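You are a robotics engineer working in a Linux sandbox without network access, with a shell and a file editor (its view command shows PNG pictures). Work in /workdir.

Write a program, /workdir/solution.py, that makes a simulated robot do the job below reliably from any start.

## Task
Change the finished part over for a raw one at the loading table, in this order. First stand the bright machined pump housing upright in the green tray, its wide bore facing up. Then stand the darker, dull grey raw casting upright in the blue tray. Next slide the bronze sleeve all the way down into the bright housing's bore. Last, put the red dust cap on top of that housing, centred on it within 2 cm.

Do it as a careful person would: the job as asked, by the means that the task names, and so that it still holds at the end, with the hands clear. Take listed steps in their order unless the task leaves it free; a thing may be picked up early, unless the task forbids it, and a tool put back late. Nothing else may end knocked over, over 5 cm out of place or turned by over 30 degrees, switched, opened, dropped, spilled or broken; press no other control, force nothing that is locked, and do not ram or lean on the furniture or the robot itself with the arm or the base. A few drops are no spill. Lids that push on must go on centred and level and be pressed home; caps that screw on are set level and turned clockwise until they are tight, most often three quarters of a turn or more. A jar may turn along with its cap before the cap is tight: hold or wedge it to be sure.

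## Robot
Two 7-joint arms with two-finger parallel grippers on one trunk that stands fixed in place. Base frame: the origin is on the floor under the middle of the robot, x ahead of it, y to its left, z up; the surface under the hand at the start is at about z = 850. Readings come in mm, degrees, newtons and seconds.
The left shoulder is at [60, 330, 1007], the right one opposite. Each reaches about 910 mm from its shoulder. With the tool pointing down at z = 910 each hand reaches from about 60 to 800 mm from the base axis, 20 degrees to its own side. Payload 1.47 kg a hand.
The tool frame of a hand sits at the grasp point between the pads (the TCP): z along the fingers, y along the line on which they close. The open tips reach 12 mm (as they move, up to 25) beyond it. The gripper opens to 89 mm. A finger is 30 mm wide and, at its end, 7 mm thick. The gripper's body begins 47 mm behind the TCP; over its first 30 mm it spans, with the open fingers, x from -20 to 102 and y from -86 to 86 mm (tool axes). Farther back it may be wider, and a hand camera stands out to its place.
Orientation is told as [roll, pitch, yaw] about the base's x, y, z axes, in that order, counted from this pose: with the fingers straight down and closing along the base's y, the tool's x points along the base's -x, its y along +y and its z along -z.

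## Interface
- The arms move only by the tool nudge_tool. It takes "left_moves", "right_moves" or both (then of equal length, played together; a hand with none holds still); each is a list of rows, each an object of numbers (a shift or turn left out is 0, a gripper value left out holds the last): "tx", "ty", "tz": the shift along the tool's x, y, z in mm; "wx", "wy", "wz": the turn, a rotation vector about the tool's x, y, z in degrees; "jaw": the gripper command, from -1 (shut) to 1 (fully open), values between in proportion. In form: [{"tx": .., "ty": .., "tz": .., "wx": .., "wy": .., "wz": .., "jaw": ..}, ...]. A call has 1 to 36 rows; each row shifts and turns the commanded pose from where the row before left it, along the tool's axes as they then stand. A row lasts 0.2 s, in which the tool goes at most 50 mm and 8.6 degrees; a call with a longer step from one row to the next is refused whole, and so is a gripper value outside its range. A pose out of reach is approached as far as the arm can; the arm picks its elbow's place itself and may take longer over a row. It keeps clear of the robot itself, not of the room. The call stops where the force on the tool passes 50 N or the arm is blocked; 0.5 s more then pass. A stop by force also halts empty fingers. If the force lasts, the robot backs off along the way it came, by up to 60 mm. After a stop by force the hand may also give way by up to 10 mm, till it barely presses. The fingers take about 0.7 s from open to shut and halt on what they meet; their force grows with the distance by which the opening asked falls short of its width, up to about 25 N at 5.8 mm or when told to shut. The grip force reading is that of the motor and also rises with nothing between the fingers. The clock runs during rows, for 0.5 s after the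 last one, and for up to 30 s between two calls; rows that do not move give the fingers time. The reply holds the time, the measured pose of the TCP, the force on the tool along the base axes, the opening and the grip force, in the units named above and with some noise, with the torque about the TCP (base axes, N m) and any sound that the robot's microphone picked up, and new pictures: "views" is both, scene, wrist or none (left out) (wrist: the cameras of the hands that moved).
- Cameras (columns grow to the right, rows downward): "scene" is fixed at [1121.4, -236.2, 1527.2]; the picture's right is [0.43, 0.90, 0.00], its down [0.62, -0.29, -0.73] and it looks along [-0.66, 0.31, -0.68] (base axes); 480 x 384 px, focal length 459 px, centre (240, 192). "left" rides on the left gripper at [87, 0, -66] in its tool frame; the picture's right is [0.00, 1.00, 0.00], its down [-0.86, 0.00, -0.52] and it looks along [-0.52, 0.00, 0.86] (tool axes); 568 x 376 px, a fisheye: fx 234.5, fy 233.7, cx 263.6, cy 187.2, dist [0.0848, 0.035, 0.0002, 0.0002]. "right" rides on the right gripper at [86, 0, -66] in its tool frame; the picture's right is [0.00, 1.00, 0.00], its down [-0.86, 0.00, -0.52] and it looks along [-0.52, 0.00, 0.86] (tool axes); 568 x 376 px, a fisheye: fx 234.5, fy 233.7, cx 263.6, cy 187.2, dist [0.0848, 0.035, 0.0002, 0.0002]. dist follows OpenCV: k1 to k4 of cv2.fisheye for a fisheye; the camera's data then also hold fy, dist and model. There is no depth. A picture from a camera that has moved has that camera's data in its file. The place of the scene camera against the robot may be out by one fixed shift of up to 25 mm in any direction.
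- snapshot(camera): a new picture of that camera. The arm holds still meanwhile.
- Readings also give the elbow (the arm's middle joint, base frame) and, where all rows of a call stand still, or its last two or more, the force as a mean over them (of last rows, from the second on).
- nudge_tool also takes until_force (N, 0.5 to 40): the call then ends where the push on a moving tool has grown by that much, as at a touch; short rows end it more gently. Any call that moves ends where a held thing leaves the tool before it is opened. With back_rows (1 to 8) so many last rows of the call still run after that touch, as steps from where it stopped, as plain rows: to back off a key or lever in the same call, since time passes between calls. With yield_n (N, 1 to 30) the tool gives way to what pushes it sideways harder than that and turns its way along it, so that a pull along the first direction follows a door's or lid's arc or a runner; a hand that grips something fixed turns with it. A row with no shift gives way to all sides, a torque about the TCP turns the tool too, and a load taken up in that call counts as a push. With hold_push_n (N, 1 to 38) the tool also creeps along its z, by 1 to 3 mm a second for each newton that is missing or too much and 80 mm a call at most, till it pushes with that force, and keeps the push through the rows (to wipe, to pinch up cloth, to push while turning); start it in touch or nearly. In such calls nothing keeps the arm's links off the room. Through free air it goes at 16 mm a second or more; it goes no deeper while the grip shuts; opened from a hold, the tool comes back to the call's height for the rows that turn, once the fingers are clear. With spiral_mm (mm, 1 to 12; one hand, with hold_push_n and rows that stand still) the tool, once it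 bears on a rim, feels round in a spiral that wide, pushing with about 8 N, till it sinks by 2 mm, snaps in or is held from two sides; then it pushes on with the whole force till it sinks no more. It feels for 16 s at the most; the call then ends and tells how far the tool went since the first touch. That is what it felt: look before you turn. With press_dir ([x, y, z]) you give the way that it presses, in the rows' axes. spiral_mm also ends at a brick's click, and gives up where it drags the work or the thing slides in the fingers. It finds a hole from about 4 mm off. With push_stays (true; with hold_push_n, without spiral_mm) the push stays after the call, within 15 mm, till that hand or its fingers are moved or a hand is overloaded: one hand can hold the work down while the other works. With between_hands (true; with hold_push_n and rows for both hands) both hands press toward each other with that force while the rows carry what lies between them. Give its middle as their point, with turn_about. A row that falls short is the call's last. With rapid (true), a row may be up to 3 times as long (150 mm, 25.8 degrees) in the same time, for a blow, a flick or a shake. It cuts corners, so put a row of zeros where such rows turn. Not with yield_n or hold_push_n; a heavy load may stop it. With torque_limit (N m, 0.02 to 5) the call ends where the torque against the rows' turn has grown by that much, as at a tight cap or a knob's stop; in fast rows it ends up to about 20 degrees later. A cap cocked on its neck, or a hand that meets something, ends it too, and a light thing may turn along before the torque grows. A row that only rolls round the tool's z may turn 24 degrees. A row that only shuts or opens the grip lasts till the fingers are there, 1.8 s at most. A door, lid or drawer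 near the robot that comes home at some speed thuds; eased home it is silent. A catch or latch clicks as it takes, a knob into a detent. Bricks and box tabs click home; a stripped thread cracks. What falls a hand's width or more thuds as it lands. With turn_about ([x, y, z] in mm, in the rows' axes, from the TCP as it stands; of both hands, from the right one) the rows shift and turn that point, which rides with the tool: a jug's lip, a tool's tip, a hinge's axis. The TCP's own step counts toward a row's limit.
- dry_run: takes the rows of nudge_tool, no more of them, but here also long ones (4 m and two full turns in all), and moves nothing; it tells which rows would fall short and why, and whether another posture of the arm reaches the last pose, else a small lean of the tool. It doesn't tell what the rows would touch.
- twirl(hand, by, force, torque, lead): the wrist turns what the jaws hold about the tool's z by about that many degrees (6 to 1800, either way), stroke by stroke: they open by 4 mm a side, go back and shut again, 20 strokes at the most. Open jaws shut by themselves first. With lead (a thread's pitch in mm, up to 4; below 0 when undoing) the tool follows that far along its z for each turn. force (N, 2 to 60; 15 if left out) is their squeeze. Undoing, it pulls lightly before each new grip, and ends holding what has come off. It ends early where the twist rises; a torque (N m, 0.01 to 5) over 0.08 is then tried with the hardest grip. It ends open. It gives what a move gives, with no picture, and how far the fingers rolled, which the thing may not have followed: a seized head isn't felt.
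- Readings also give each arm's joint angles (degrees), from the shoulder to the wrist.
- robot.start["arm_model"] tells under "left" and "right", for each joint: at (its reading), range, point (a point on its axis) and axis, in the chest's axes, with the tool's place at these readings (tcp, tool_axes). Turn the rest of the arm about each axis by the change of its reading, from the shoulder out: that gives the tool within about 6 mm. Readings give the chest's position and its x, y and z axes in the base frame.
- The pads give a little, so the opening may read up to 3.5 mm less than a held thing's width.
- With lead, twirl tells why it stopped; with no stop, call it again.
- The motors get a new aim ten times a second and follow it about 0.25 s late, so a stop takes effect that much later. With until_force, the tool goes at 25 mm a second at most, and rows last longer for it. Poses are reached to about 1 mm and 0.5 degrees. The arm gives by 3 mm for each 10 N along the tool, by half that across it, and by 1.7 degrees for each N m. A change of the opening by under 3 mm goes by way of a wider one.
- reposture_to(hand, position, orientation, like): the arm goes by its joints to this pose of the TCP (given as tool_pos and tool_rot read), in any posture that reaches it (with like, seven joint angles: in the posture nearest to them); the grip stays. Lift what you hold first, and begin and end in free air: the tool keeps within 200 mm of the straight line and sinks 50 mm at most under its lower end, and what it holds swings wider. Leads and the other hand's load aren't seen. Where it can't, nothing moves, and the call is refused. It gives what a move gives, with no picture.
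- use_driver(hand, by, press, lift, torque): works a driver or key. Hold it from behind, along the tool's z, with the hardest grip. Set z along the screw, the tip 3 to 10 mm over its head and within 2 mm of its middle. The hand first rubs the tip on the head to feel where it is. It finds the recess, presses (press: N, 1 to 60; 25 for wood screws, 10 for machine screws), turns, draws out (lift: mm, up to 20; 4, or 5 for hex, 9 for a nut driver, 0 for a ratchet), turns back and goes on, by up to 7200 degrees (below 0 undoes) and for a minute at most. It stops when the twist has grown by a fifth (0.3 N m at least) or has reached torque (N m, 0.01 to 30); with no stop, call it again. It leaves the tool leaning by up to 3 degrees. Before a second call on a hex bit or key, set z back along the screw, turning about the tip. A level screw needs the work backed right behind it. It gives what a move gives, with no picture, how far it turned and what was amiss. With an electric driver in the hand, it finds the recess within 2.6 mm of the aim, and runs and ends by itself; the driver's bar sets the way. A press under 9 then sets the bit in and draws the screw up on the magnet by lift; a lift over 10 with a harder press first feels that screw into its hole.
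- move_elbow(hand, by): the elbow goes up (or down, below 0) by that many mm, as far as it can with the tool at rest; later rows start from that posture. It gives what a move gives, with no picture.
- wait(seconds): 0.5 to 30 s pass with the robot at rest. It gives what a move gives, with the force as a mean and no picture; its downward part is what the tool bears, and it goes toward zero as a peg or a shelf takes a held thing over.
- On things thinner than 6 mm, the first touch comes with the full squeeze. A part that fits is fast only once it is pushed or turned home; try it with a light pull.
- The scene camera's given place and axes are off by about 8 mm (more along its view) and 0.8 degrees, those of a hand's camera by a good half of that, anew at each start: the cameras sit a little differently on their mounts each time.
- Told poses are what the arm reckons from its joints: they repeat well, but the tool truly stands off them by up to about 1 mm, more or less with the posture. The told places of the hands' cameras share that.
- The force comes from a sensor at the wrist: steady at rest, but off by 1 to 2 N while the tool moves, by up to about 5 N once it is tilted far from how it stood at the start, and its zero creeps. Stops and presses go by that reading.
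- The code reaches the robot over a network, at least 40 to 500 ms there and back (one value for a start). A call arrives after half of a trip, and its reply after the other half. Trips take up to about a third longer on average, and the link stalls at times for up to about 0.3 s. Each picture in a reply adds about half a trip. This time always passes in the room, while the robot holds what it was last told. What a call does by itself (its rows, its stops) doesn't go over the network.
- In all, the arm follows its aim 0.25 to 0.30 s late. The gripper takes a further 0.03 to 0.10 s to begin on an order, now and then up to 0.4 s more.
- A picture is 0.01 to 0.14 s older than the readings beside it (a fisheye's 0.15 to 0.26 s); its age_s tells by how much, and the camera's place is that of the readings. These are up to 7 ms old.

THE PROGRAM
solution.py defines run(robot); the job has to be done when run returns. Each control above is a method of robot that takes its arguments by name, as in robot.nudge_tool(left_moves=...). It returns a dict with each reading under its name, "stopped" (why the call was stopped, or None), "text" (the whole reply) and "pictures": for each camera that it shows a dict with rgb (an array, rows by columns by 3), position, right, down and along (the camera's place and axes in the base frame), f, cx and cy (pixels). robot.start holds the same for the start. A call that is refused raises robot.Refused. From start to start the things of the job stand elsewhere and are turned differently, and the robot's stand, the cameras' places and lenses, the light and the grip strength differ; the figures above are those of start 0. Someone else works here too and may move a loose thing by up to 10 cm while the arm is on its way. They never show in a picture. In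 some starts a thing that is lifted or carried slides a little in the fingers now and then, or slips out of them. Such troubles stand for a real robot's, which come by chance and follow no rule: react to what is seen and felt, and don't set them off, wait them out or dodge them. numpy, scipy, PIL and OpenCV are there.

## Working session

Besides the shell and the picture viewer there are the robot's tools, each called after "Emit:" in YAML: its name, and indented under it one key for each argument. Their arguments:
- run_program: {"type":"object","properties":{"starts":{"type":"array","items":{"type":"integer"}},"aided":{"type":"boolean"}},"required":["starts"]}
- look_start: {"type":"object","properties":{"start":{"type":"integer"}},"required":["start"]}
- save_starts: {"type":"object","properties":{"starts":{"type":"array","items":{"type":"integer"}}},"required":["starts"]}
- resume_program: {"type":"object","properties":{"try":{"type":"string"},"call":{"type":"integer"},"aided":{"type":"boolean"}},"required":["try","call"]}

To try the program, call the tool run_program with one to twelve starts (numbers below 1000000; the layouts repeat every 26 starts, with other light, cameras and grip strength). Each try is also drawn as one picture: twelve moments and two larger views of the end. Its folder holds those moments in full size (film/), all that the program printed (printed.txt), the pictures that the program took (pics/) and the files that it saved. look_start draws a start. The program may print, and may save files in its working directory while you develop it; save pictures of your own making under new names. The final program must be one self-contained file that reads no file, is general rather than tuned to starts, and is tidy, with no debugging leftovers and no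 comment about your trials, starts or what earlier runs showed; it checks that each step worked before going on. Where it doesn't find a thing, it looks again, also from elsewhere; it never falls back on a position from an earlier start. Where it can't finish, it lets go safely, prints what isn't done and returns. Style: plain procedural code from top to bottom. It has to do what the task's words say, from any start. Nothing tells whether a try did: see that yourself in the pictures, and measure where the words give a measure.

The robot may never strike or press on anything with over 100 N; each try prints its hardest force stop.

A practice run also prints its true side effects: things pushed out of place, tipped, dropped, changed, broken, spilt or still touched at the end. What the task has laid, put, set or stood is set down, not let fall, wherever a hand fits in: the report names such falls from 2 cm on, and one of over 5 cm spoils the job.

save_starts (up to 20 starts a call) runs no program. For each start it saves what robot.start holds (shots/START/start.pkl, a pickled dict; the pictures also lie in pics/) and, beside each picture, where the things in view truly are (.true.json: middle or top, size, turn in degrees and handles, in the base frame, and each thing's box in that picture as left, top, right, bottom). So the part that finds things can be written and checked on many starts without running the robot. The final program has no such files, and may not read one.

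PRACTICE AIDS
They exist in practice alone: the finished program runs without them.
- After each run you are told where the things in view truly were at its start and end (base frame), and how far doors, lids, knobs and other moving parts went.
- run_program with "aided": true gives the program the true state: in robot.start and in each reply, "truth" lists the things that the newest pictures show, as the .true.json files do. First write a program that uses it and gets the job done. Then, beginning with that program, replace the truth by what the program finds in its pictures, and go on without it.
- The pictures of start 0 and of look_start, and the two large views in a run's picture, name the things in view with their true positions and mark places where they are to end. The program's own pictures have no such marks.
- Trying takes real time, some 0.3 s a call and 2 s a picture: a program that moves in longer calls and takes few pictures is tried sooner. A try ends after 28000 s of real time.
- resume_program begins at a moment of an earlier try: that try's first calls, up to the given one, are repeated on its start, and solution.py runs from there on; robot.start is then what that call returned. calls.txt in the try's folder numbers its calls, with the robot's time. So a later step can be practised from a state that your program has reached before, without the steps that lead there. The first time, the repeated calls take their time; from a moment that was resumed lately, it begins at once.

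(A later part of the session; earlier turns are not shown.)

```bash
cd /workdir/dev; cat p_find.py p_plan.py
```

```text
# ---------------------------------------------------------------- finding things

def nearer_hand(point):
    return min(SHOULDER, key=lambda hand: flat(point - SHOULDER[hand]))


def beyond_tray(tray, points):
    """How far points lie outside a tray's outer wall; below 0 they are inside it."""
    over = np.abs((points - tray['middle']) @ tray['axes'])[..., :2] - TRAY_HALF
    return np.linalg.norm(np.maximum(over, 0), axis=-1) + np.minimum(over.max(-1), 0)


def standing_at(cell, name, point):
    """Where the face of a thing is that stands at this point, on the table or in a tray."""
    in_tray = any(beyond_tray(tray, point) < 0 for tray in cell['trays'].values())
    return at_height(point, (TRAY_FLOOR if in_tray else TABLE) + THINGS[name]['rim'])


def along_sight(view, point, level):
    """The point at this level that the view shows in the same place."""
    ray = point - view['position']
    return view['position'] + ray * (level - view['position'][2]) / ray[2]


def bore_share(name, face):
    """The share of a fitted outline that lies on edges, or 0 where its bore is not this part's."""
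    return face['share'] * (abs(np.divide(*face['radii']) - np.divide(*THINGS[name]['circles'])) < 0.016)


def shows_thing(view, name, face):
    """Tells whether a fitted face is this thing's.

    The housing is told from the casting by its bore, which machining has made wider, or by the
    sleeve in it.
    """
    if name not in TWIN:
        return face['share'] > 0.45
    mouth = circle_points(face['centre'], upright_frame(face['axis']), 34.8, 0.0, np.arange(0.0, 360.0, 10.0))
    if colour_of('sleeve', sample(view['image'], project(view, mouth))).mean() > 0.4:
        return name == 'housing' and face['share'] > 0.45
    twin = fit_face([view], face_outline(TWIN[name]), face['centre'], face['axis'])
    return bore_share(name, face) > max(0.45, bore_share(TWIN[name], twin))


def notice(cell, view, name, near, half, least=0.5):
    """Note where a thing stands upright within half of a point; tells whether the view shows it."""
    for score, centre in best_rings(view, name, standing_at(cell, name, near), half, 2.0 if half > 40 else 1.0):
        if score < least:
            break
        face = fit_face([view], face_outline(name), along_sight(view, centre, standing_at(cell, name, centre)[2]))
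        centre = standing_at(cell, name, face['centre'])
        DBG('notice', name, 'score %.2f share %.2f' % (score, face['share']), face['centre'], face['radii'])
        if abs(face['centre'][2] - centre[2]) < 12 and shows_thing(view, name, face):
            cell['things'][name] = dict(centre=centre, axis=UP, turn=turn_of(view, name, face))
            return True
    return False


def search(cell, wanted):
    """Look over the table from one place after another till the wanted thing or tray is known."""
    for target, swing in LOOKOUTS:
        if wanted in cell['things'] or wanted in cell['trays']:
            return True
        target = at_height(target, TABLE)
        view = look_at(cell, nearer_hand(target), target, 420.0, swing, leans=(20, 30, 10, 40))
        if view is None:
            continue
        for colour in ('blue', 'green'):
            tray = None if colour in cell['trays'] else rough_tray(view, colour)
            if tray:
                cell['trays'][colour] = tray
        for name in THINGS:
            if name not in cell['things']:
                notice(cell, view, name, at_height(WORK_MIDDLE, TABLE), WORK_HALF, 0.7 if name == 'cap' else 0.55)
    return wanted in cell['things'] or wanted in cell['trays']


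def calibrate(cell, hand):
    """Work out how a hand's camera sits on its mount, from five views of the sleeve or the cap."""
    for _ in range(3):
        names = [name for name in ('sleeve', 'cap') if search(cell, name)]
        if not names:
            return
        name = min(names, key=lambda name: flat(cell['things'][name]['centre'] - SHOULDER[hand]))
        target = cell['things'][name]['centre']
        views, centres = [], []
        for distance, swing, aside in ((190, 100, 30), (190, 0, -30), (190, -100, 0), (300, -60, 110), (300, 40, -110)):
            view = look_at(cell, hand, target, distance, swing, (0, 10, 20, 30), aside)
            if view is None:
                continue
            score, centre = max((best_rings(view, name, target + rise * UP, 32, 1.0)[0] for rise in range(-24, 25, 6)),
                                key=lambda found: found[0])
            if score < 0.4:
                break
            views.append(view)
            centres.append(fit_face([view], face_outline(name), centre, play=(50, 8, 1.0))['centre'])
        if len(views) >= 4:
            mount, miss = fit_mount(views, name, centres, target[2])
            DBG('mount', hand, name, mount, '%.2f' % miss)
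            if miss < 0.8:
                cell['mount'][hand] = mount
                return
        del cell['things'][name]
    print('The %s camera is used as it is told.' % hand)


def stands_level(view, name, thing):
    """Tells whether a close view shows a thing's face at the height and tilt that it has when it stands."""
    face = fit_face([view], face_outline(name), thing['centre'], play=(50, 8, 0.01 if name == 'cap' else 5))
    DBG('level', name, face['centre'] - thing['centre'], np.degrees(face['axis'][:2]))
    return abs(face['centre'][2] - thing['centre'][2]) < 5 and flat(face['axis']) < 0.07


def lies(thing):
    return thing['axis'][2] < 0.4


def locate_fallen(cell, name):
    """Find a thing near its last place that leans, lies or stands on something, from views all round.

    Of a lying sleeve's two like ends, the one that points away from the robot counts as its face.
    """
    near = at_height(cell['things'][name]['centre'], TABLE + 60)
    views = [look_at(cell, nearer_hand(near), near, 260.0, swing, (-20, -10, 0, 15, 30))
             for swing in (140, 85, 30, -30, -85, -140)]
    views = [view for view in views if view]
    for face in tilted_faces(views, name, near)[:12]:
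        shown = facing(views, face['centre'], face['axis'])
        DBG('fallen', name, face['centre'], np.degrees(np.arccos(face['axis'][2])), '%.2f' % face['share'], face['radii'], len(shown))
        if shown and shows_thing(shown[0], name, face):
            if name == 'sleeve' and lies(face) and face['axis'][0] < 0:
                face = dict(centre=face['centre'] - 54 * face['axis'], axis=-face['axis'])
            cell['things'][name] = dict(centre=face['centre'], axis=face['axis'], turn=turn_of(shown[0], name, face))
            return True
    return False


def locate(cell, name):
    """Measure a thing from close above, and search for it where it has gone elsewhere."""
    for swing in (0.0, 0.0, 50.0, -50.0):
        if not search(cell, name):
            return False
        before = cell['things'][name]
        view = look_at(cell, nearer_hand(before['centre']), before['centre'], 170.0, swing)
        if view and notice(cell, view, name, before['centre'], 130.0):
            if flat(cell['things'][name]['centre'] - before['centre']) > 40:
                continue
            if stands_level(view, name, cell['things'][name]):
                return True
        cell['things'][name] = before
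        if locate_fallen(cell, name):
            return True
        del cell['things'][name]
    return False


def locate_tray(cell, colour):
    """Measure a tray from above, and look again at what stands in it."""
    for swing in (0.0, 0.0, 40.0, -40.0):
        if not search(cell, colour):
            return False
        aim = at_height(cell['trays'][colour]['middle'], TRAY_RIM)
        hand = nearer_hand(aim)
        view = look_at(cell, hand, aim - 40 * unit(outward(hand, aim)), 300.0, swing, (25, 32, 40, 48))
        tray = view and fit_tray(view, colour, aim)
        DBG('tray', colour, tray and (tray['middle'], round(bearing(tray['axes'][:, 0]), 1)))
        if not tray:
            del cell['trays'][colour]
            continue
        cell['trays'][colour] = tray
        if flat(tray['middle'] - aim) < 50:
            for name in TWIN:
                notice(cell, view, name, tray['middle'], 130.0, 0.6)
            return True
    return False


# ---------------------------------------------------------------- planning

def hand_points(opening):
    """Corners of the fingers, the gripper's body and the wrist, in the tool's axes."""
    tip, inner = tip_reach(opening), opening / 2
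    profile = ((inner, tip), (inner + 8, tip), (inner + 16, tip - 28), (inner + 30, tip - 45))
    fingers = [(x, side * y, z) for x in (-15, 15) for side in (-1, 1) for y, z in profile]
    body = [(x, y, -47.0) for x in range(-20, 103, 20) for y in range(-86, 87, 43)]
    wrist = [(x, y, z) for x in (-50, 50) for y in (-50, 50) for z in (-120, -200)]
    return np.array(fingers + body + wrist)


def room_for_hand(cell, tcp, axes, opening, ignore):
    """The least gap between a hand at this pose and the trays' walls or the other things."""
    points = tcp + hand_points(opening) @ axes.T
    gaps = [np.maximum(np.abs(beyond_tray(tray, points) + TRAY_WALL / 2) - TRAY_WALL / 2, points[:, 2] - TRAY_RIM)
            for tray in cell['trays'].values()]
    gaps += [np.maximum(np.linalg.norm((points - thing['centre'])[:, :2], axis=1) - THINGS[name]['spread'],
                        points[:, 2] - top_of(name, thing))
             for name, thing in cell['things'].items() if name not in ignore]
    return float(min(np.min(gaps), 2 * (points[:, 2].min() - TRAY_FLOOR)))


def strain(cell, hand, tcp, axes, opening, ignore):
    """Cost of a pose for want of reach or room; infinite where it cannot be had."""
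    reach = min(reach_to_spare(hand, tcp + rise * UP, axes) for rise in (0.0, 50.0))
    gap = room_for_hand(cell, tcp, axes, opening, ignore) if reach > 3 else 0.0
    return max(0.0, 30 - reach) + 3 * max(0.0, 15 - gap) if gap > 2 else np.inf


def tipping(hand, point, angle):
    """The turn that points upright fingers outward by this angle and so brings the wrist nearer."""
    return turned(angle * unit(outward(hand, point) - 90))


def grips_on(cell, name, hand):
    """The ways to take a thing, each as (cost, tcp, axes, the axes with it upright).

    The heavy parts are pinched deep by their wall and line up with the fingers. The sleeve is
    taken across its top and the cap by its fin; these two keep their tilt in a leaning hand.
    """
    thing = cell['things'][name]
    centre, turn, frame = thing['centre'], thing['turn'], upright_frame(thing['axis'])
    grips = []
    if name in TWIN:
        for wall, cost in WALLS:
            tcp = centre + frame @ (face_radius(name) * unit(turn + wall) - 8 * UP)
            for side in (-90, 90):
                axes = axes_of([turn + wall + side, 0, 0])
                grips += [(cost + 12 * tip, tcp, tipping(hand, tcp, tip) @ frame @ axes, axes) for tip in (0, 5, 10, 15)]
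        return grips
    if name == 'sleeve' and lies(thing):
        axes = axes_of([bearing(thing['axis']), 55.0, 0])
        return [(0.0, centre - 27 * thing['axis'], frame @ axes, axes)]
    for lean in (0.0, 8.0, 16.0, 24.0):
        for heading in (turn, turn + 180) if name == 'cap' else range(0, 360, 20):
            axes = axes_of([heading, lean, 0])
            tips = ((3.0 if name == 'cap' else -28.0) + 15 * np.sin(np.radians(lean))) * UP
            tcp = centre + frame @ (tips - tip_reach(THINGS[name]['width']) * axes[:, 2])
            grips.append((1.5 * lean, tcp, frame @ axes, axes))
    return grips


def best_plan(cell, name, spots, onto=None, limit=np.inf):
    """The easiest way for one hand to take a thing to one of the (cost, spot) pairs, or None."""
    centre, opening, rim = cell['things'][name]['centre'], THINGS[name]['jaw'], THINGS[name]['rim']
    frame = upright_frame(cell['things'][name]['axis'])
    picks = [(cost + strain(cell, hand, tcp, axes, opening, [name]), hand, tcp, axes, upright)
             for hand in SHOULDER for cost, tcp, axes, upright in grips_on(cell, name, hand)]
    picks.sort(key=lambda pick: pick[0])
    landings = [(cost + 12 * tip, spot, tip) for cost, spot in spots for tip in ((0, 3, 6) if name in TWIN else (0,))]
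    best = dict(cost=limit)
    for spot_cost, spot, tip in sorted(landings, key=lambda landing: landing[0]):
        for pick_cost, hand, tcp, axes, upright in picks:
            if spot_cost + pick_cost >= best['cost']:
                break
            if flat(spot - SHOULDER[hand]) > 800 and name in TWIN:
                continue
            lean = tipping(hand, spot, tip)
            goal = spot + rim * (lean @ UP - UP) + 48 * flat(lean @ UP) * UP
            for turn in np.arange(-180.0, 180.0, 15.0):
                spin = lean @ turned(turn * UP)
                there = goal + spin @ frame.T @ (tcp - centre), spin @ upright
                heading = heading_for(hand, *there)
                cost = (spot_cost + pick_cost + 0.08 * abs(heading - heading_for(hand, tcp, axes))
                        + 0.08 * abs(heading - outward(hand, spot)))
                if cost < best['cost']:
                    cost += strain(cell, hand, *there, opening, [name, onto])
                if cost < best['cost']:
                    best = dict(cost=cost, name=name, hand=hand, origin=centre, tcp=tcp, axes=axes, upright=upright,
                                spot=spot, goal=goal, end_axes=there[1], end_axis=lean @ UP, halfway=False)
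    DBG('plan', name, *([best['hand'], 'cost %.0f' % best['cost'], best['tcp'], attitude_of(best['axes']), best['spot'], attitude_of(best['end_axes'])] if 'hand' in best else []))
    return best if 'hand' in best else None


def gap_to_others(cell, name, spot):
    return min([flat(spot - thing['centre']) - THINGS[other]['spread'] - THINGS[name]['spread']
                for other, thing in cell['things'].items() if other != name], default=np.inf)


def tray_spots(cell, name, colour):
    """Free places in a tray, each as (cost, spot): the roomier and the nearer, the cheaper."""
    tray, spots = cell['trays'][colour], []
    free = TRAY_HALF - TRAY_WALL - THINGS[name]['spread']
    for x in np.linspace(7 - free[0], free[0] - 7, 9):
        for y in np.linspace(7 - free[1], free[1] - 7, 9):
            spot = standing_at(cell, name, tray['middle'] + tray['axes'] @ [x, y, 0])
            gap = gap_to_others(cell, name, spot)
            if gap > 6:
                wall = min(free[0] - abs(x), free[1] - abs(y))
                far = flat(spot - SHOULDER[nearer_hand(spot)])
                spots.append((max(0, 25 - wall) + 0.7 * max(0, 45 - gap) + 0.3 * max(0, far - 620), spot))
    return spots


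def table_spots(cell, name):
    """Bare places on the table beside the trays at which both hands can take a thing."""
    middle = np.array([450.0, 0.0, TABLE])
    view = look_at(cell, nearer_hand(cell['things'][name]['centre']), middle, 380.0, leans=(25,))
    image, seen, points = plan_view(view, middle, 330, 2.0)
    shade = np.sqrt(cv2.GaussianBlur(image, (0, 0), 1.2) + 4)
    slope = np.sqrt(sum(cv2.Sobel(shade, cv2.CV_32F, *order, scale=1 / 8) ** 2 for order in ((1, 0), (0, 1))).sum(-1))
    from_trays = np.min([beyond_tray(tray, points) for tray in cell['trays'].values()], axis=0)
    bare = seen & (slope < 0.45) & (from_trays > 0)
    labels = cv2.connectedComponents(bare.astype(np.uint8), connectivity=4)[1]
    table = labels == np.bincount(labels[bare & (from_trays < 40)], minlength=1).argmax()
    room = 2.0 * cv2.distanceTransform((table & bare).astype(np.uint8), cv2.DIST_L2, 5) - THINGS[name]['spread']
    DBGIMG('bare', image, table)
    spots = []
    for point, gap in zip(points[::8, ::8].reshape(-1, 3), room[::8, ::8].ravel()):
        spot = standing_at(cell, name, point)
        gap = min(gap, gap_to_others(cell, name, spot) - 10)
        far = max(flat(spot - shoulder) for shoulder in SHOULDER.values())
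        if gap > 0 and far < 650 and flat(spot - cell['things'][name]['centre']) > 40:
            spots.append((max(0, 20 - gap) + 0.3 * max(0, far - 590)
                          + 0.05 * flat(spot - cell['things'][name]['centre']), spot))
    return spots


def plan_for(cell, name, spots, onto=None):
    """A plan to one of the spots or, where that is hard, to a place from which it is easier."""
    thing = cell['things'][name]
    if lies(thing):
        plan = best_plan(cell, name, [spot for colour in cell['trays'] for spot in tray_spots(cell, name, colour)])
        return plan and dict(plan, halfway=True)
    plan = best_plan(cell, name, spots, onto, limit=115.0)
    if plan is None and max(flat(thing['centre'] - shoulder) for shoulder in SHOULDER.values()) > 655:
        plan = best_plan(cell, name, table_spots(cell, name))
        if plan:
            return dict(plan, halfway=True)
    return plan or best_plan(cell, name, spots, onto)


def carry_path(cell, held, goal, end_axes):
    """Poses that bring a held thing over the goal, low and round what stands in the way."""
    hand, name = held['hand'], held['name']
    tcp, axes = tool(cell, hand)
    start = tcp + axes @ held['centre']
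    first = np.array([heading_for(hand, tcp, axes), *attitude_of(axes)[1:]])
    last = np.array([heading_for(hand, goal - end_axes @ held['centre'], end_axes), *attitude_of(end_axes)[1:]])
    way = at_height(goal - start, 0.0)
    share = np.linspace(0.0, 1.0, 25)
    attitudes = [axes_of(first + part * (last - first)) for part in share]
    hang = np.array([THINGS[name]['rim'] * (axes @ held['axis'])[2] + 48 * flat(axes @ held['axis']) for axes in attitudes])
    best = (np.inf, None)
    for bow in (0, 40, -40, 80, -80, 120, -120, 150, -150, 180, -180):
        for inset in (0.3, 0.12, 0.02):
            aside = bow * unit(bearing(way) + 90)
            corners = np.array([start, start + inset * way + aside, start + (1 - inset) * way + aside, start + way])
            lengths = np.append(0.0, np.cumsum(np.linalg.norm(np.diff(corners, axis=0), axis=1) + 1e-6))
            run_up = share * lengths[-1]
            points = np.array([np.interp(run_up, lengths, column) for column in corners.T]).T
            below = np.full(len(share), TRAY_RIM)
            for other, thing in cell['things'].items():
                near = np.linalg.norm((points - thing['centre'])[:, :2], axis=1) < THINGS[other]['spread'] + 70
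                if other != name:
                    below[near] = np.maximum(below[near], top_of(other, thing))
            below = (below - np.maximum(np.abs(run_up - run_up[:, None]) - run_up[1], 0)).max(1)
            points[:, 2] = below + CARRY_GAP + hang
            poses = [(point - axes @ held['centre'], axes) for point, axes in zip(points, attitudes)]
            reach = min(reach_to_spare(hand, *pose) for pose in poses)
            cost = lengths[-1] * (1 + 0.08 * (below - TRAY_RIM).mean()) + 100 * max(0.0, 5 - reach)
            if cost < best[0]:
                best = cost, poses
    return best[1]
```

```bash
cd /workdir/dev; cat p_see.py; cat p_log.py x_inject.py tr.py sm.py ed.py
```

```text
# ---------------------------------------------------------------- pictures

def project(view, points):
    """Pixels at which a hand camera's view shows these points."""
    local = (np.asarray(points, float) - view['position']) @ view['axes']
    off_axis = np.hypot(local[..., 0], local[..., 1]) + 1e-9
    angle = np.arctan2(off_axis, local[..., 2])
    bent = angle * np.polyval([*view['dist'][::-1], 1.0], angle * angle) / off_axis
    return view['centre'] + view['focal'] * local[..., :2] * bent[..., None]


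def sample(image, pixels):
    pixels = np.asarray(pixels, np.float32)
    rows = pixels.reshape(-1, pixels.shape[-2], 2)
    values = cv2.remap(image, rows[..., 0], rows[..., 1], cv2.INTER_LINEAR,
                       borderMode=cv2.BORDER_REPLICATE)
    return values.reshape(pixels.shape[:-1] + image.shape[2:])


def clear_of_hand(view, pixels):
    """Which pixels lie inside the picture and are not covered by the camera's own hand."""
    rows, columns = view['free'].shape
    inside = (pixels > 2).all(-1) & (pixels[..., 0] < columns - 3) & (pixels[..., 1] < rows - 3)
    return inside & (sample(view['free'], pixels) > 0.99)


def tip_reach(opening):
    """How far the fingertips stand beyond the TCP; their links swing forward as they shut."""
    return np.sqrt(55.0 ** 2 - (opening / 2 - 9.0) ** 2) - 30.0


def free_pixels(view, tcp, axes, opening):
    """Mask of the picture that is 0 where fingers, gripper or the lens's dark edge are."""
    free = np.zeros(view['image'].shape[:2], np.uint8)
    cv2.circle(free, tuple(int(c) for c in view['centre']), int(1.25 * view['focal'][0]), 1, -1)
    tip, inner = tip_reach(opening), opening / 2 - 2
    for side in (-1, 1):
        pad = [(tip + 2, inner, inner + 12), (tip - 30, inner, inner + 18)]
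        links = [(tip - 30, inner, inner + 18), (-50, min(inner, 10), 86)]
        for ends in (pad, links):
            corners = np.array([(x, side * y, z) for z, *span in ends for y in span for x in (-18, 18)])
            pixels = project(view, tcp + corners @ axes.T)
            cv2.fillConvexPoly(free, cv2.convexHull(pixels.astype(np.int32)), 0)
    free[int(project(view, tcp + axes @ [32.0, 0.0, -45.0])[1]):] = 0
    return free.astype(np.float32)


def white_balanced(rgb):
    """The picture as floats, with the colour cast taken out by its bright grey parts."""
    image = rgb.astype(np.float32)
    pixels = image[::3, ::3].reshape(-1, 3)
    high, low = pixels.max(1), pixels.min(1)
    grey = pixels[(low > 60) & (high < 250) & (high - low < 0.3 * high)]
    if len(grey) > 200:
        image /= np.median(grey / grey.mean(1, keepdims=True), axis=0).astype(np.float32)
    return image


def colour_of(name, image):
    """Mask of the pixels that have the named colour."""
    red, green, blue = np.moveaxis(image + 4.0, -1, 0)
    if name == 'blue':
        return (blue > 1.5 * red) & (blue > 1.2 * green) & (blue > 30)
    if name == 'green':
        return (green > 1.2 * red) & (green > 1.08 * blue) & (green > 25)
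    if name == 'cap':
        return (red > 1.6 * green) & (green < 1.35 * blue) & (red > 45)
    if name == 'sleeve':
        return (red > 1.45 * blue) & (green > 1.15 * blue) & (red > 1.03 * green) & (red < 2.3 * green)
    return np.maximum.reduce([red, green, blue]) < 1.35 * np.minimum.reduce([red, green, blue])


def plan_view(view, middle, half, step, axis=UP):
    """The picture redrawn on the plane through middle that is square to the axis: image, seen mask, points."""
    ticks = np.arange(-half, half + step / 2, step)
    points = middle + np.stack(np.meshgrid(ticks, ticks), -1) @ upright_frame(axis)[:, :2].T
    pixels = project(view, points)
    return sample(view['image'], pixels), clear_of_hand(view, pixels), points


def ring_kernel(radius, size, harmonic):
    y, x = np.mgrid[-size:size + 1, -size:size + 1]
    weight = np.exp(-0.5 * ((np.hypot(x, y) - radius) / 0.6) ** 2)
    return weight * np.exp(1j * harmonic * np.arctan2(y, x)) / weight.sum()


def face_radius(name):
    """A radius at which the thing's face shows its own colour all round."""
    circles = THINGS[name]['circles']
    return np.mean(circles) if len(circles) > 1 else 0.75 * circles[0]


def ring_scores(view, name, middle, half, step, axis):
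    """For each point of a plane, how well the thing's round face fits with its centre there."""
    image, seen, points = plan_view(view, middle, half + 50, step, axis)
    shade = np.sqrt(cv2.GaussianBlur(image, (0, 0), 0.7) + 4)
    gx, gy = (cv2.Sobel(shade, cv2.CV_32F, *order, scale=1 / 8) for order in ((1, 0), (0, 1)))
    strength = (gx * gx + gy * gy).sum(-1) + (0.12 * step) ** 2
    field = ((gx + 1j * gy) ** 2).sum(-1) / strength * seen
    circles = THINGS[name]['circles']
    size = int(circles[-1] / step) + 3
    fits = []
    for radius in circles:
        kernel = ring_kernel(radius / step, size, 2)
        fits.append(cv2.filter2D(field.real.astype(np.float32), -1, kernel.real)
                    + cv2.filter2D(field.imag.astype(np.float32), -1, kernel.imag))
    colour = cv2.filter2D((colour_of(name, image) & seen).astype(np.float32), -1,
                          ring_kernel(face_radius(name) / step, size, 0).real)
    scores = (np.mean(fits, 0) + np.min(fits, 0)) / 2 * np.clip(colour / 0.6, 0, 1)
    scores[np.abs(points - middle).max(-1) > half] = 0
    return scores, points


def best_rings(view, name, middle, half, step, axis=UP):
    """The three best fits of a thing's face that lie apart, each as (score, centre)."""
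    scores, points = ring_scores(view, name, middle, half, step, axis)
    found = []
    for _ in range(3):
        best = np.unravel_index(scores.argmax(), scores.shape)
        found.append((float(scores[best]), points[best]))
        scores[np.linalg.norm(points - points[best], axis=-1) < 30] = 0
    return found


def mounted(view, mount):
    """The view with its camera's place and axes put right by a shift and a turn of the mount."""
    position, axes = view['told']
    return dict(view, position=position + axes @ mount[:3], axes=axes @ turned(mount[3:]))


def circle_points(centre, frame, radius, depth, bearings):
    return centre + (np.reshape(radius, (-1, 1)) * unit(bearings) - np.reshape(depth, (-1, 1)) * UP) @ frame.T


def trace_edges(view, points, onward, span):
    """Find the edge across each point of an outline: its pixel, its normal and whether it shows."""
    pixels = project(view, points)
    tangent = project(view, onward) - pixels
    normal = tangent[:, ::-1] * [1, -1] / (np.linalg.norm(tangent, axis=1, keepdims=True) + 1e-9)
    steps = np.arange(-span - 1, span + 1.01, 0.25)
    profile = sample(view['smooth'], pixels[:, None] + steps[:, None] * normal[:, None])
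    slope = np.linalg.norm(profile[:, 4:] - profile[:, :-4], axis=-1)
    peak = np.clip(slope.argmax(1), 2, slope.shape[1] - 3)
    before, top, after = (slope[np.arange(len(peak)), peak + k] for k in (-2, 0, 2))
    shift = steps[peak + 2] + 0.25 * np.clip((after - before) / (2 * top - before - after + 1e-6), -1, 1)
    shows = (top >= slope.max(1)) & (top > 7) & (np.abs(shift) < span) & clear_of_hand(view, pixels)
    return pixels + shift[:, None] * normal, normal, shows


def face_outline(name):
    """Radius, depth and bearing of points on the edges of a thing's round face."""
    bearings = np.arange(0.0, 360.0, 4.0)
    circles = THINGS[name]['circles']
    return (np.repeat(circles, len(bearings)), np.zeros(len(circles) * len(bearings)),
            np.tile(bearings, len(circles)))


def robust(misses, scale=0.35):
    """Pixel misses with the large ones flattened, so that stray edges have little say."""
    return np.sign(misses) * scale * np.sqrt(np.log1p((misses / scale) ** 2))


def fit_face(views, outline, centre, axis=UP, play=(50.0, 1.0, 0.01), spans=(4.0, 2.5, 1.5, 1.2)):
    """Fit a round outline to the views' edges.

    play tells how far it may move sideways, along its axis and in tilt. Gives the centre, the
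    axis, the circles' radii and the share of the outline in view that lies on an edge.
    """
    radius, depth, bearings = outline
    frame = upright_frame(axis)
    ring = np.unique(radius, return_inverse=True)[1]
    slack = np.array([play[0], play[0], play[1], play[2], play[2]] + [0.15] * (ring.max() + 1))

    def model(x, ahead=0.0):
        return circle_points(centre + frame @ x[:3], frame @ turned([x[3], x[4], 0.0]),
                             radius + x[5:][ring], depth, bearings + ahead)

    def misses(x, traces):
        points = model(x)
        return np.concatenate([((project(view, points) - pixels) * normal).sum(1)[shows]
                               for view, (pixels, normal, shows) in zip(views, traces)])

    x, traces = np.zeros(len(slack)), []
    for span in spans:
        traces = [trace_edges(view, model(x), model(x, 0.5), span) for view in views]
        x = least_squares(lambda x: np.append(robust(misses(x, traces)), 0.5 * x / slack), x,
                          x_scale=np.minimum(slack, 1.0), max_nfev=25).x
    in_view = sum(clear_of_hand(view, project(view, model(x))).sum() for view in views)
    share = (np.abs(misses(x, traces)) < 0.6).sum() / max(in_view, 0.4 * len(radius) * len(views))
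    return dict(centre=centre + frame @ x[:3], axis=frame @ turned([x[3], x[4], 0.0]) @ UP,
                radii=np.unique(radius) + x[5:], share=float(share))


def fit_mount(views, name, centres, level):
    """The mount's error that makes one thing's face agree in all views, and the worst view's miss."""
    outline = face_outline(name)
    radius, depth, bearings = outline
    ring = np.unique(radius, return_inverse=True)[1]
    traces = [trace_edges(view, circle_points(centre, np.eye(3), *outline),
                          circle_points(centre, np.eye(3), radius, depth, bearings + 0.5), 1.2)
              for view, centre in zip(views, centres)]
    guess = np.concatenate([np.zeros(6), at_height(np.mean(centres, 0), level), np.zeros(ring.max() + 1)])
    slack = np.array([4, 4, 4, 0.5, 0.5, 0.5, 50, 50, 0.2] + [0.15] * (ring.max() + 1))

    def misses(x):
        points = circle_points(x[6:9], np.eye(3), radius + x[9:][ring], depth, bearings)
        return [((project(mounted(view, x[:6]), points) - pixels) * normal).sum(1)[shows]
                for view, (pixels, normal, shows) in zip(views, traces)]

    x = guess
    for scale in (10.0, 2.0, 0.5):
        x = least_squares(lambda x: np.append(robust(np.concatenate(misses(x)), scale), 2 * (x - guess) / slack),
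                          x, max_nfev=30).x
    return x[:6], max(float(np.median(np.abs(miss))) for miss in misses(x))


def rough_tray(view, colour):
    """The tray-sized patch of a colour on the table, or None."""
    image, seen, points = plan_view(view, at_height(WORK_MIDDLE, TRAY_FLOOR + 12), WORK_HALF + 120, 4.0)
    size = int(2 * TRAY_HALF[0] / 4)
    cover = cv2.blur((colour_of(colour, image) & seen).astype(np.float32), (size, size),
                     borderType=cv2.BORDER_CONSTANT)
    if cover.max() < 0.35:
        return None
    return dict(middle=at_height(points[cover > cover.max() - 0.02].mean(0), TRAY_FLOOR), axes=np.eye(3))


def fit_tray(view, colour, middle):
    """The tray's rim as seen from above it: its middle and axes, or None."""
    image, seen, points = plan_view(view, at_height(middle, TRAY_RIM), 300, 1.5)
    mask = cv2.morphologyEx((colour_of(colour, image) & seen).astype(np.uint8), cv2.MORPH_OPEN, np.ones((3, 3)))
    contours = cv2.findContours(mask, cv2.RETR_EXTERNAL, cv2.CHAIN_APPROX_NONE)[0]
    if not contours:
        return None
    contour = max(contours, key=cv2.contourArea)
    if cv2.contourArea(contour) * 1.5 ** 2 < TRAY_HALF.prod():
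        return None
    columns, rows = contour[:, 0].T
    bare = cv2.erode(seen.astype(np.uint8), np.ones((7, 7)))[rows, columns] > 0
    rim = points[rows, columns][bare, :2]

    def misses(x):
        local = (rim - x[:2]) @ turned([0, 0, x[2]])[:2, :2]
        return (np.abs(local) - TRAY_HALF + 1.5 + 2.5 * np.tanh(x[3])).max(1)

    box_middle, _, box_turn = cv2.minAreaRect(points[rows, columns][:, :2].astype(np.float32))
    best = (0.0, None)
    for turn in (box_turn, box_turn + 90):
        for shift in (np.zeros(2), *(12 * unit(turn + 90.0 * np.arange(4))[:, :2])):
            x = np.append(box_middle + shift, [turn, 0.0])
            for scale in (5.0, 1.5):
                x = least_squares(misses, x, loss='arctan', f_scale=scale, max_nfev=20).x
            on_rim = np.exp(-(misses(x) / 2.0) ** 2).sum() * 1.5 / (4 * TRAY_HALF.sum())
            if on_rim > best[0]:
                best = on_rim, x
    if best[0] < 0.45:
        return None
    return dict(middle=at_height(best[1], TRAY_FLOOR), axes=turned([0, 0, best[1][2]]))


def edge_strength(view, points, onward):
    """How strongly an edge runs along an outline at each of its points, from 0 to 1."""
    pixels = project(view, points)
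    tangent = project(view, onward) - pixels
    tangent /= np.linalg.norm(tangent, axis=-1, keepdims=True) + 1e-9
    across, along = (np.square(sample(view['smooth'], pixels + step) - sample(view['smooth'], pixels - step)).sum(-1)
                     for step in (0.7 * tangent[..., ::-1] * [1, -1], 0.7 * tangent))
    return (across - along) / (across + along + 12.0 ** 2) * clear_of_hand(view, pixels)


def part_turn(view, name, centre, axis):
    """How a housing or casting is turned about its axis, told by the five lugs on its flange."""
    frame = upright_frame(axis)
    turns = np.arange(0.0, 360.0, 1.0)
    lugs = (turns[:, None] + LUGS)[..., None]
    arc = np.linspace(-45, 45, 7)
    level = np.linspace(-4, 4, 5)
    flange = THINGS[name]['circles'][-1]

    def lug_edge(ahead):
        return centre + ((flange - 2.6) * unit(lugs) + 6.0 * unit(lugs + arc + ahead)).reshape(len(turns), -1, 3) @ frame.T

    def plain_edge(ahead):
        return centre + (flange * unit(lugs + level + ahead)).reshape(len(turns), -1, 3) @ frame.T

    scores = edge_strength(view, lug_edge(0), lug_edge(1)).mean(1)
    scores -= edge_strength(view, plain_edge(0), plain_edge(1)).mean(1)
    return float(turns[scores.argmax()])


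def fin_turn(view, centre, axis):
    """The bearing along which the fin of the dust cap runs."""
    turns = np.arange(0.0, 180.0, 2.0)
    along, across = (unit(turns + angle)[:, None] @ upright_frame(axis).T for angle in (0, 90))
    top = THINGS['cap']['height'] - THINGS['cap']['rim']
    stations = np.linspace(-16, 16, 9)[None, :, None]
    scores = np.zeros(len(turns))
    for side in (-3.0, -1.5, 1.5, 3.0):
        for height in (0.0, top - 1.5):
            points = centre + stations * along + side * across + height * axis
            scores += edge_strength(view, points, points + along).mean(1)
    return float(turns[scores.argmax()])


def turn_of(view, name, face):
    if name in TWIN:
        return part_turn(view, name, face['centre'], face['axis'])
    return fin_turn(view, face['centre'], face['axis']) if name == 'cap' else 0.0


def circle_poses(origin, points):
    """The two (offset, axis) of a circle of radius 1 seen from origin through these points, if there is one."""
    rays = (points - origin) / np.linalg.norm(points - origin, axis=1, keepdims=True)
    upper = np.triu_indices(3)
    cone = np.zeros((3, 3))
    cone[upper] = np.linalg.svd(rays[:, upper[0]] * rays[:, upper[1]], full_matrices=False)[2][-1]
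    cone = -np.sign(np.linalg.det(cone + cone.T)) * (cone + cone.T)
    (low, middle, high), vectors = np.linalg.eigh(cone)
    misses = (rays @ cone * rays).sum(1) / (np.linalg.norm(rays @ cone, axis=1) + 1e-12)
    if middle <= 0 or np.abs(misses).mean() > 0.005:
        return []
    onward = vectors[:, 0] * np.sign(vectors[:, 0] @ rays[0]) * np.sqrt((middle - low) / (high - low))
    aside = vectors[:, 2] * np.sqrt((high - middle) / (high - low))
    return [((high * onward + side * low * aside) / np.sqrt(-low * high), -onward - side * aside) for side in (-1, 1)]


def face_guesses(view, name, near):
    """Guesses at (centre, axis) of a thing's face at any tilt, from the oval arcs that the view shows."""
    image, seen, points = plan_view(view, near, 260.0, 1.2)
    shade = np.clip(14 * np.sqrt(cv2.GaussianBlur(image, (0, 0), 1.0) + 4), 0, 255).astype(np.uint8)
    edges = cv2.Canny(shade, 12, 30, L2gradient=True) * seen
    guesses = []
    for contour in cv2.findContours(edges, cv2.RETR_LIST, cv2.CHAIN_APPROX_NONE)[0]:
        chain = points[contour[:, 0, 1], contour[:, 0, 0]]
        for length in (70, 110, 160):
            for first in range(0, len(chain) - length, 15):
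                guesses += [(view['position'] + radius * offset, axis) for radius in THINGS[name]['circles']
                            for offset, axis in circle_poses(view['position'], chain[first:first + length])]
    return [(centre, axis) for centre, axis in guesses if TABLE < centre[2] < TABLE + 170 and axis[2] > -0.2]


def facing(views, centre, axis):
    """The views toward which a face is turned, the most frontal one first."""
    cosines = [(view['position'] - centre) @ axis / np.linalg.norm(view['position'] - centre) for view in views]
    return [views[index] for index in np.argsort(cosines)[::-1] if cosines[index] > 0.3]


def support(views, name, centre, axis):
    """How well the edges and colours in these views bear out a thing's face at this place."""
    radius, depth, bearings = face_outline(name)
    frame = upright_frame(axis)
    edge, onward = (circle_points(centre, frame, radius, depth, bearings + ahead) for ahead in (0.0, 1.0))
    face = circle_points(centre, frame, face_radius(name), 0.0, bearings)
    return sum(max(edge_strength(view, edge, onward).mean(), 0.0) ** 2
               * colour_of(name, sample(view['image'], project(view, face))).mean()
               for view in facing(views, centre, axis))


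def tilted_faces(views, name, near):
    """Faces at any tilt and height that fit a thing in several views, the best borne out first."""
    faces = []
    for view in views:
        guesses = sorted(face_guesses(view, name, near), key=lambda guess: -support(views, name, *guess))
        for centre, axis in guesses[:8]:
            face = fit_face([view], face_outline(name), centre, axis, (50, 50, 20))
            shown = facing(views, face['centre'], face['axis'])
            if len(shown) > 1:
                faces.append(fit_face(shown, face_outline(name), face['centre'], face['axis'], (50, 20, 10)))
    return sorted(faces, key=lambda face: -support(views, name, face['centre'], face['axis']))


import pickle as _pk, time as _tm
np.set_printoptions(suppress=True, legacy='1.25', precision=1, linewidth=200)
def DBG(*a): open('trace.txt', 'a').write('   # ' + ' '.join(str(x) for x in a) + '\n')
def DBGIMG(n, image, mask): cv2.imwrite(n + '%d.png' % _tm.time(), np.hstack([np.clip(image, 0, 255)[:, :, ::-1], np.repeat(mask[..., None], 3, 2) * 255]).astype(np.uint8))
class _Spy:
    def __init__(self, robot): self._r = robot; self.start = robot.start; self.Refused = robot.Refused; self.n = 0
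    def __getattr__(self, name):
        def call(**kw):
            r = getattr(self._r, name)(**kw); self.n += 1
            import sys
            f = sys._getframe(1); st = []
            while f and f.f_code.co_name != 'run': st.append(f.f_code.co_name); f = f.f_back
            tag = '<'.join(s for s in st if s not in ('nudge', '<lambda>', '<genexpr>', 'move', 'go_over', 'stand_in_tray', 'transfer', 'bring_over_housing'))[:34]
            h = 'left' if 'left_moves' in kw or kw.get('hand') == 'left' else 'right'
            if 'clock' in r:
                p, R = pose_in(r, h)
                open('trace.txt', 'a').write('%d t%.0f %s %s %s %s F%s M%s op%.1f/%.0f el%.0f J%s %s\n' % (self.n, r['clock'], tag, h[0], p, attitude_of(R), r[h + '_contact_force'], r[h + '_moment'], r[h + '_opening'], r[h + '_finger_force'], r[h + '_elbow'][2], np.round(r[h + '_joint angles']).astype(int), ' '.join(l for l in r['text'].split('\n') if ': ' not in l[:26] and 'allow a turn' not in l or 'sound' in l or 'stopped' in l)))
            if r.get('pictures'):
                _pk.dump(dict(r, tag=tag), open('v%03d.pkl' % self.n, 'wb'))
                for t in r.get('truth', []):
                    if t['name'] in ('machined pump housing', 'raw casting', 'bronze sleeve', 'dust cap', 'green parts tray', 'blue parts tray'):
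                        key = t['name']; val = (t.get('centre') or t['top'], t.get('yaw'), t.get('tilt'))
                        if _SEEN.get(key) != val: _SEEN[key] = val; open('trace.txt', 'a').write('      TRUE %s %s\n' % (t['name'], val))
            return r
        return call
_SEEN = {}
_run = run
_calibrate = calibrate
def calibrate(cell, hand):
    _calibrate(cell, hand); _pk.dump(cell['mount'], open('mount.pkl', 'wb'))
def run(robot):
    _run(_Spy(robot))

_DROPS = {}
_carry = carry
def carry(cell, held, goal, end_axes):
    name, hand = held['name'], held['hand']
    if not _DROPS:
        rng = np.random.default_rng(int(abs(cell['robot'].start['left_tool_pos'][0]) * 10) + SEED)
        _DROPS.update(rng=rng, todo=list(WHICH))
    if name not in _DROPS['todo']: return _carry(cell, held, goal, end_axes)
    _DROPS['todo'].remove(name); rng = _DROPS['rng']
    poses = carry_path(cell, held, goal, end_axes)
    cs = np.array([p + a @ held['centre'] for p, a in poses])
    d = np.min([np.abs(beyond_tray(t, cs) + 4) for t in cell['trays'].values()], axis=0)
    ok = (d < (42 if name in TWIN else 30)) & (d > (10 if name in TWIN else 2))
    ok[:2] = False
    if not ok.any(): return _carry(cell, held, goal, end_axes)
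    k = rng.choice(np.flatnonzero(ok))
    rows = []; real = cell['robot']
    class Cap:
        def nudge_tool(self, **kw): rows.extend(kw[hand + '_moves']); return cell['reply']
    cell['reply'] = dict(cell['reply'], stopped=None); cell['robot'] = Cap()
    move(cell, hand, poses[:min(k + 1, len(poses))], pace=22.0)
    cell['robot'] = real
    rows[max(len(rows) - 2, 0)]['jaw'] = jaw_for(min(THINGS[name]['width'] + 8, 89))
    nudge(cell, hand, rows + [{'tz': 0.0}] * 3)
    DBG('dropped', name, cs[k], 'd', d[k])
    tcp, axes = tool(cell, held['hand'])
    cell['things'][held['name']].update(centre=tcp + axes @ held['centre'], axis=UP)
    let_go(cell, held['hand'], THINGS[held['name']]['jaw'])
    return False
import sys, re
# tr.py RUN START from_regex n  -> compact trace
L = open('../runs/%s_start%s/trace.txt' % (sys.argv[1], sys.argv[2])).read().split('\n')
k = [i for i, l in enumerate(L) if re.search(sys.argv[3], l)][0]
skip = re.compile(sys.argv[5]) if len(sys.argv) > 5 else re.compile(r'^\d+ t\d+ (park|travel<look_at|look<)|# notice|# level')
n = 0
for l in L[k:]:
    if skip.search(l) and 'stopped' not in l: continue
    l = re.sub(r' el\d+ J\[[^]]*\]', '', l); l = re.sub(r' M\[[^]]*\]', '', l); l = re.sub(r' +', ' ', l)
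    print(l[:175]); n += 1
    if n >= int(sys.argv[4]): break
import sys, glob, re
pat = re.compile(sys.argv[2]) if len(sys.argv) > 2 else None
for d in sorted(glob.glob('../runs/%s*' % sys.argv[1])):
    print('==', d[8:], open(d + '/printed.txt').read().strip().replace('\n', ' | ')[-300:])
    try: L = open(d + '/trace.txt').read().split('\n')
    except Exception: continue
    if pat:
        for l in L:
            if pat.search(l): print(l[:200])
def sub(f, a, b):
    s = open(f).read(); assert s.count(a) == 1, (f, a[:60], s.count(a)); open(f, 'w').write(s.replace(a, b))
def cut(f, a, b, new):
    s = open(f).read(); i = s.index(a); j = s.index(b, i) if b else len(s); open(f, 'w').write(s[:i] + new + s[j:])
```

```bash
cd /workdir/dev; ls ../runs | grep 024; python tr.py 024 3 'did not get' 40 | cut -c1-200
```

```text
024_start0
024_start1
024_start17
024_start22
024_start3
024_start6
024_start7Traceback (most recent call last):
  File "/workdir/dev/tr.py", line 4, in <module>
    k = [i for i, l in enumerate(L) if re.search(sys.argv[3], l)][0]
        ~~~~~~~~~~~~~~~~~~~~~~~~~~~~~~~~~~~~~~~~~~~~~~~~~~~~~~~~~^^^
IndexError: list index out of range
```

```bash
cd /workdir/dev; python sm.py 024 'TRUE dust cap|dropped|stopped|thud' | cut -c1-220
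```

```text
== 024_start0 Done.
      TRUE dust cap ([376.0, 195.0, 866.0], -178.0, 0)
40 t116 lower l [693.5 209.  934.4] [-23.7   0.2   0. ] F[-0.2, -0.5, -8.7] M[0.36, -0.2, 0.01] op13.3/25 el1210 J[ 11  37  -1  70   0  72 -13] stopped in row 22 (left hand): the force on the tool cha
62 t172 lower l [583.  -42.2 934.4] [-39.1  -0.   -0.5] F[-0.3, -0.5, -7.7] M[0.31, -0.17, 0.02] op16.9/25 el1212 J[36 36 -1 71  1 72 -4] stopped in row 25 (left hand): the force on the tool changed b
   # dropped sleeve [474.2 128.8 961. ] d 17.695025027437254
105 t293 lower<measure_on_face<start_in_bor l [681.6 171.4 985.9] [-19.9   8.    0. ] F[0.2, -0.7, -4.1] M[0.12, 0.06, 0.02] op74.2/25 el1229 J[-16  34  43  78 -24  69   7] stopped in row 11 (left han
      TRUE dust cap ([376.0, 194.0, 881.0], 180.0, 0)
      TRUE dust cap ([610.0, 173.0, 980.0], -180.0, 0)
135 t356 lower<fit_cap l [675.3 172.  986.1] [ 0.  8. -0.] F[0.0, -0.5, 1.5] M[0.1, 0.0, 0.02] op6.1/24 el1220 J[-23  38  56  79 -36  73  34] stopped in row 11 (left hand): the force on the tool chang
      TRUE dust cap ([679.0, 172.0, 960.0], -180.0, 0)
== 024_start1 Done.
      TRUE dust cap ([386.0, 206.0, 866.0], 82.0, 0)
39 t99 lower r [603.   24.  935.5] [-39.3   0.1   0.2] F[0.4, 0.1, -8.0] M[-0.24, 0.16, -0.02] op13.7/25 el1206 J[ 39  38 -10  69   6  73  69] stopped in row 25 (right hand): the force on the tool cha
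62 t156 lower l [ 514.6 -139.2  934.5] [35.9 -0.2 -0.6] F[-0.2, 0.1, -7.7] M[0.31, 0.14, 0.02] op16.8/25 el1202 J[40 39  9 68 -6 73 85] stopped in row 25 (left hand): the force on the tool changed by 
   # dropped sleeve [ 493.6   58.  1018.1] d 2.9545569951840207
105 t268 lower<measure_on_face<start_in_bor l [634.1  53.4 985.4] [-20.1  -0.1  -0.1] F[0.1, -0.1, -4.7] M[0.02, 0.03, 0.01] op74.1/24 el1212 J[  9  37  27  65 -16  81  14] stopped in row 11 (left han
121 t297 press_home<fit_sleeve l [630.1  55.7 965. ] [-20.   -0.1   0. ] F[-0.3, 0.0, 1.3] M[0.05, -0.01, 0.02] op59.7/1 el1216 J[  9  36  26  70 -15  77  14] stopped in row 7 (left hand): the force o
      TRUE dust cap ([386.0, 206.0, 881.0], 84.0, 0)
      TRUE dust cap ([637.0, 123.0, 983.0], 84.0, 0)
134 t324 lower<fit_cap l [630.3  55.7 985.2] [-96.1  -0.2  -0.3] F[0.2, 0.0, 1.0] M[0.02, 0.02, 0.03] op5.9/24 el1221 J[ 26  34   0  67   0  80 -70] stopped in row 11 (left hand): the force on the too
      TRUE dust cap ([630.0, 56.0, 960.0], 84.0, 0)
== 024_start17 Done.
      TRUE dust cap ([430.0, 271.0, 866.0], -104.0, 0)
44 t118 lower l [702.3 296.5 934.8] [-7.8  0.1 -0.5] F[0.4, 0.7, -7.3] M[0.18, -0.04, 0.01] op13.2/28 el1206 J[ 17  38 -22  71  15  74 -12] stopped in row 24 (left hand): the force on the tool changed
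66 t172 lower l [632.3  57.8 933.8] [-39.   -0.   -0.4] F[0.0, 0.0, -8.2] M[0.18, -0.19, -0.01] op16.8/28 el1213 J[ 42  37 -25  74  16  72 -22] stopped in row 24 (left hand): the force on the tool cha
   # dropped sleeve [527.1 218.5 982.2] d 14.906078577045207
109 t288 lower<measure_on_face<start_in_bor l [700.2 256.5 986. ] [-0.4  8.1 -0. ] F[0.0, 0.2, -4.8] M[-0.04, 0.0, -0.01] op74.0/28 el1235 J[-15  31  30  78 -18  68  16] stopped in row 12 (left hand):
121 t312 lower<measure_on_face<start_in_bor l [699.4 255.7 985.9] [-0.1  7.9 -0.1] F[0.0, 0.1, -4.6] M[-0.06, 0.01, -0.03] op74.0/28 el1235 J[-14  31  29  78 -17  68  16] stopped in row 7 (left hand):
      TRUE dust cap ([430.0, 271.0, 881.0], -104.0, 0)
      TRUE dust cap ([627.0, 255.0, 981.0], -179.0, 0)
150 t371 lower<fit_cap l [693.1 256.1 987.3] [ 1.1  8.  -0.4] F[0.6, 0.2, 0.5] M[-0.04, 0.04, -0.03] op6.0/27 el1219 J[-31  38  56  79 -35  72  27] stopped in row 12 (left hand): the force on the tool
      TRUE dust cap ([697.0, 256.0, 960.0], -179.0, 0)
== 024_start22 The housing did not get there: stopped in row 9 (left hand): the held thing left the tool; the commanded pose is now the measured one | Not done: the sleeve in the bore; the cap on the housing
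      TRUE dust cap ([430.0, 258.0, 866.0], 112.0, 0)
46 t125 lower l [698.4 244.5 981.3] [-24.2  -0.3  -0.1] F[-0.3, 0.0, -9.5] M[0.38, -0.22, -0.02] op13.2/23 el1209 J[  8  37   0  63   0  81 -17] stopped in row 3 (left hand): the force on the tool cha
51 t138 lower<put_back l [623.5  -6.2 937.7] [-39.3  -0.2  -1. ] F[-0.6, 0.1, -7.8] M[0.28, -0.3, -0.03] op13.2/22 el1195 J[26 41  7 64 -4 76 -7] stopped in row 24 (left hand): the force on the tool c
66 t175 carry<carry l [647.3  72.8 988.7] [-36.5   0.1  -0. ] F[-0.3, -0.2, 0.1] M[0.04, -0.04, -0.01] op0.0/18 el1212 J[ 18  36  10  63  -6  81 -10] stopped in row 9 (left hand): the held thing left 
86 t225 lower l [689.9 248.4 935. ] [-12.3  -0.2  -0.4] F[-0.1, 0.1, -8.4] M[0.22, -0.12, 0.0] op13.6/23 el1215 J[ -4  36  16  73 -10  72   0] stopped in row 23 (left hand): the force on the tool chan
108 t278 lower l [615.3   7.7 934.9] [-38.7   0.1  -0.3] F[0.2, -0.3, -8.5] M[0.14, -0.17, 0.02] op16.8/23 el1208 J[ 16  38  21  71 -13  73  -2] stopped in row 24 (left hand): the force on the tool ch
   # dropped sleeve [ 532.1  229.9 1004.1] d 9.883538733168422
      TRUE dust cap ([245.0, 741.0, 16.0], -32.0, 0)
== 024_start3 The casting did not get there: stopped in row 17 (left hand): the held thing left the tool; the commanded pose is now the measured one | Not done: the sleeve in the bore; the cap on the housing
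      TRUE dust cap ([437.0, 143.0, 866.0], 165.0, 0)
39 t100 lower r [612.5   5.7 935.1] [36.2  0.1  0.2] F[-0.5, 0.0, -7.6] M[-0.13, -0.22, 0.01] op13.3/28 el1207 J[36 38 -8 70  5 73 -8] stopped in row 25 (right hand): the force on the tool changed by 
62 t157 lower l [ 535.5 -138.4  963.1] [36.1 -0.2 -0.9] F[0.6, -0.3, -9.9] M[0.42, 0.31, 0.01] op16.7/28 el1186 J[39 43 11 56 -7 80 84] stopped in row 13 (left hand): the force on the tool changed by 
64 t163 carry<carry<put_back l [ 457.3   80.2 1004.1] [-6.7  1.3 -0.6] F[-0.6, -2.0, -1.0] M[0.29, -0.08, 0.02] op0.0/20 el1302 J[ 22  -2  10 114   0  67  25] stopped in row 17 (left hand): the held t
      TRUE dust cap ([436.0, 167.0, 866.0], -175.0, 157)
83 t214 lower r [ 635.8 -219.6  933.8] [ 2.  -0.  -0.5] F[-0.7, 0.0, -7.7] M[0.18, -0.14, -0.01] op16.7/28 el1253 J[11 24  0 91  0 65  9] stopped in row 23 (right hand): the force on the tool changed 
   # dropped sleeve [ 520.8   57.  1018. ] d 10.778574735409478
      TRUE dust cap ([439.0, 172.0, 866.0], 179.0, 157)
== 024_start6 Not done: the cap on the housing
      TRUE dust cap ([456.0, 52.0, 866.0], 104.0, 0)
81 t231 lower r [618.7   0.5 934.8] [21.  -0.1  0. ] F[0.3, 0.2, -8.9] M[-0.35, -0.21, -0.02] op13.7/26 el1177 J[ 60  48 -51  66  36  81  -8] stopped in row 24 (right hand): the force on the tool chan
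104 t290 lower l [ 537.  -121.3  934.7] [36.2  0.1 -0.5] F[0.6, 0.0, -7.8] M[0.2, 0.24, 0.03] op16.8/26 el1192 J[ 27  42  27  66 -18  76  88] stopped in row 24 (left hand): the force on the tool chang
   # dropped sleeve [ 522.5   55.4 1018. ] d 5.355402822044027
      TRUE dust cap ([100.0, -313.0, 16.0], -178.0, 0)
138 t367 lower<measure_on_face<start_in_bor r [607.4  39.5 987.5] [39.8  8.   0. ] F[0.0, 0.6, -4.8] M[-0.11, 0.02, -0.01] op74.1/26 el1179 J[ 72  51 -69  69  50  81 -29] stopped in row 11 (right hand
== 024_start7 Done.
      TRUE dust cap ([335.0, 117.0, 866.0], 74.0, 0)
40 t112 lower l [655.1 148.2 934.4] [-39.2   0.1  -0.3] F[-0.1, 0.3, -8.0] M[0.14, -0.21, 0.0] op13.2/24 el1229 J[ 16  32   1  79   0  70 -22] stopped in row 25 (left hand): the force on the tool chan
62 t165 lower l [ 530.9 -100.6  934.7] [-38.8  -0.   -0.5] F[0.5, -0.1, -8.2] M[0.17, -0.18, 0.03] op16.8/25 el1216 J[40 35  3 73 -1 72  4] stopped in row 24 (left hand): the force on the tool changed
   # dropped sleeve [462.  147.2 961. ] d 20.692501009773792
105 t282 lower<measure_on_face<start_in_bor l [628.3 112.4 985. ] [-110.    -0.1   -0.1] F[0.2, -0.2, -4.7] M[0.04, 0.04, -0.01] op74.1/26 el1243 J[ 19  28   3  77  -2  76 -88] stopped in row 11 (left
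117 t305 lower<measure_on_face<start_in_bor l [628.4 113.2 985.2] [-110.    -0.    -0.4] F[0.1, -0.1, -4.3] M[-0.02, 0.02, -0.01] op74.1/25 el1242 J[ 18  28   4  77  -2  76 -88] stopped in row 6 (left
      TRUE dust cap ([335.0, 117.0, 881.0], 74.0, 0)
      TRUE dust cap ([569.0, 154.0, 982.0], 149.0, 0)
146 t371 lower<fit_cap l [630.5 119.4 985.1] [-30.9  -0.2   0.1] F[0.1, -0.1, 0.7] M[0.01, -0.01, 0.0] op6.0/24 el1242 J[ 19  28   2  77  -1  76 -10] stopped in row 12 (left hand): the force on the to
      TRUE dust cap ([631.0, 119.0, 960.0], 149.0, 0)
```

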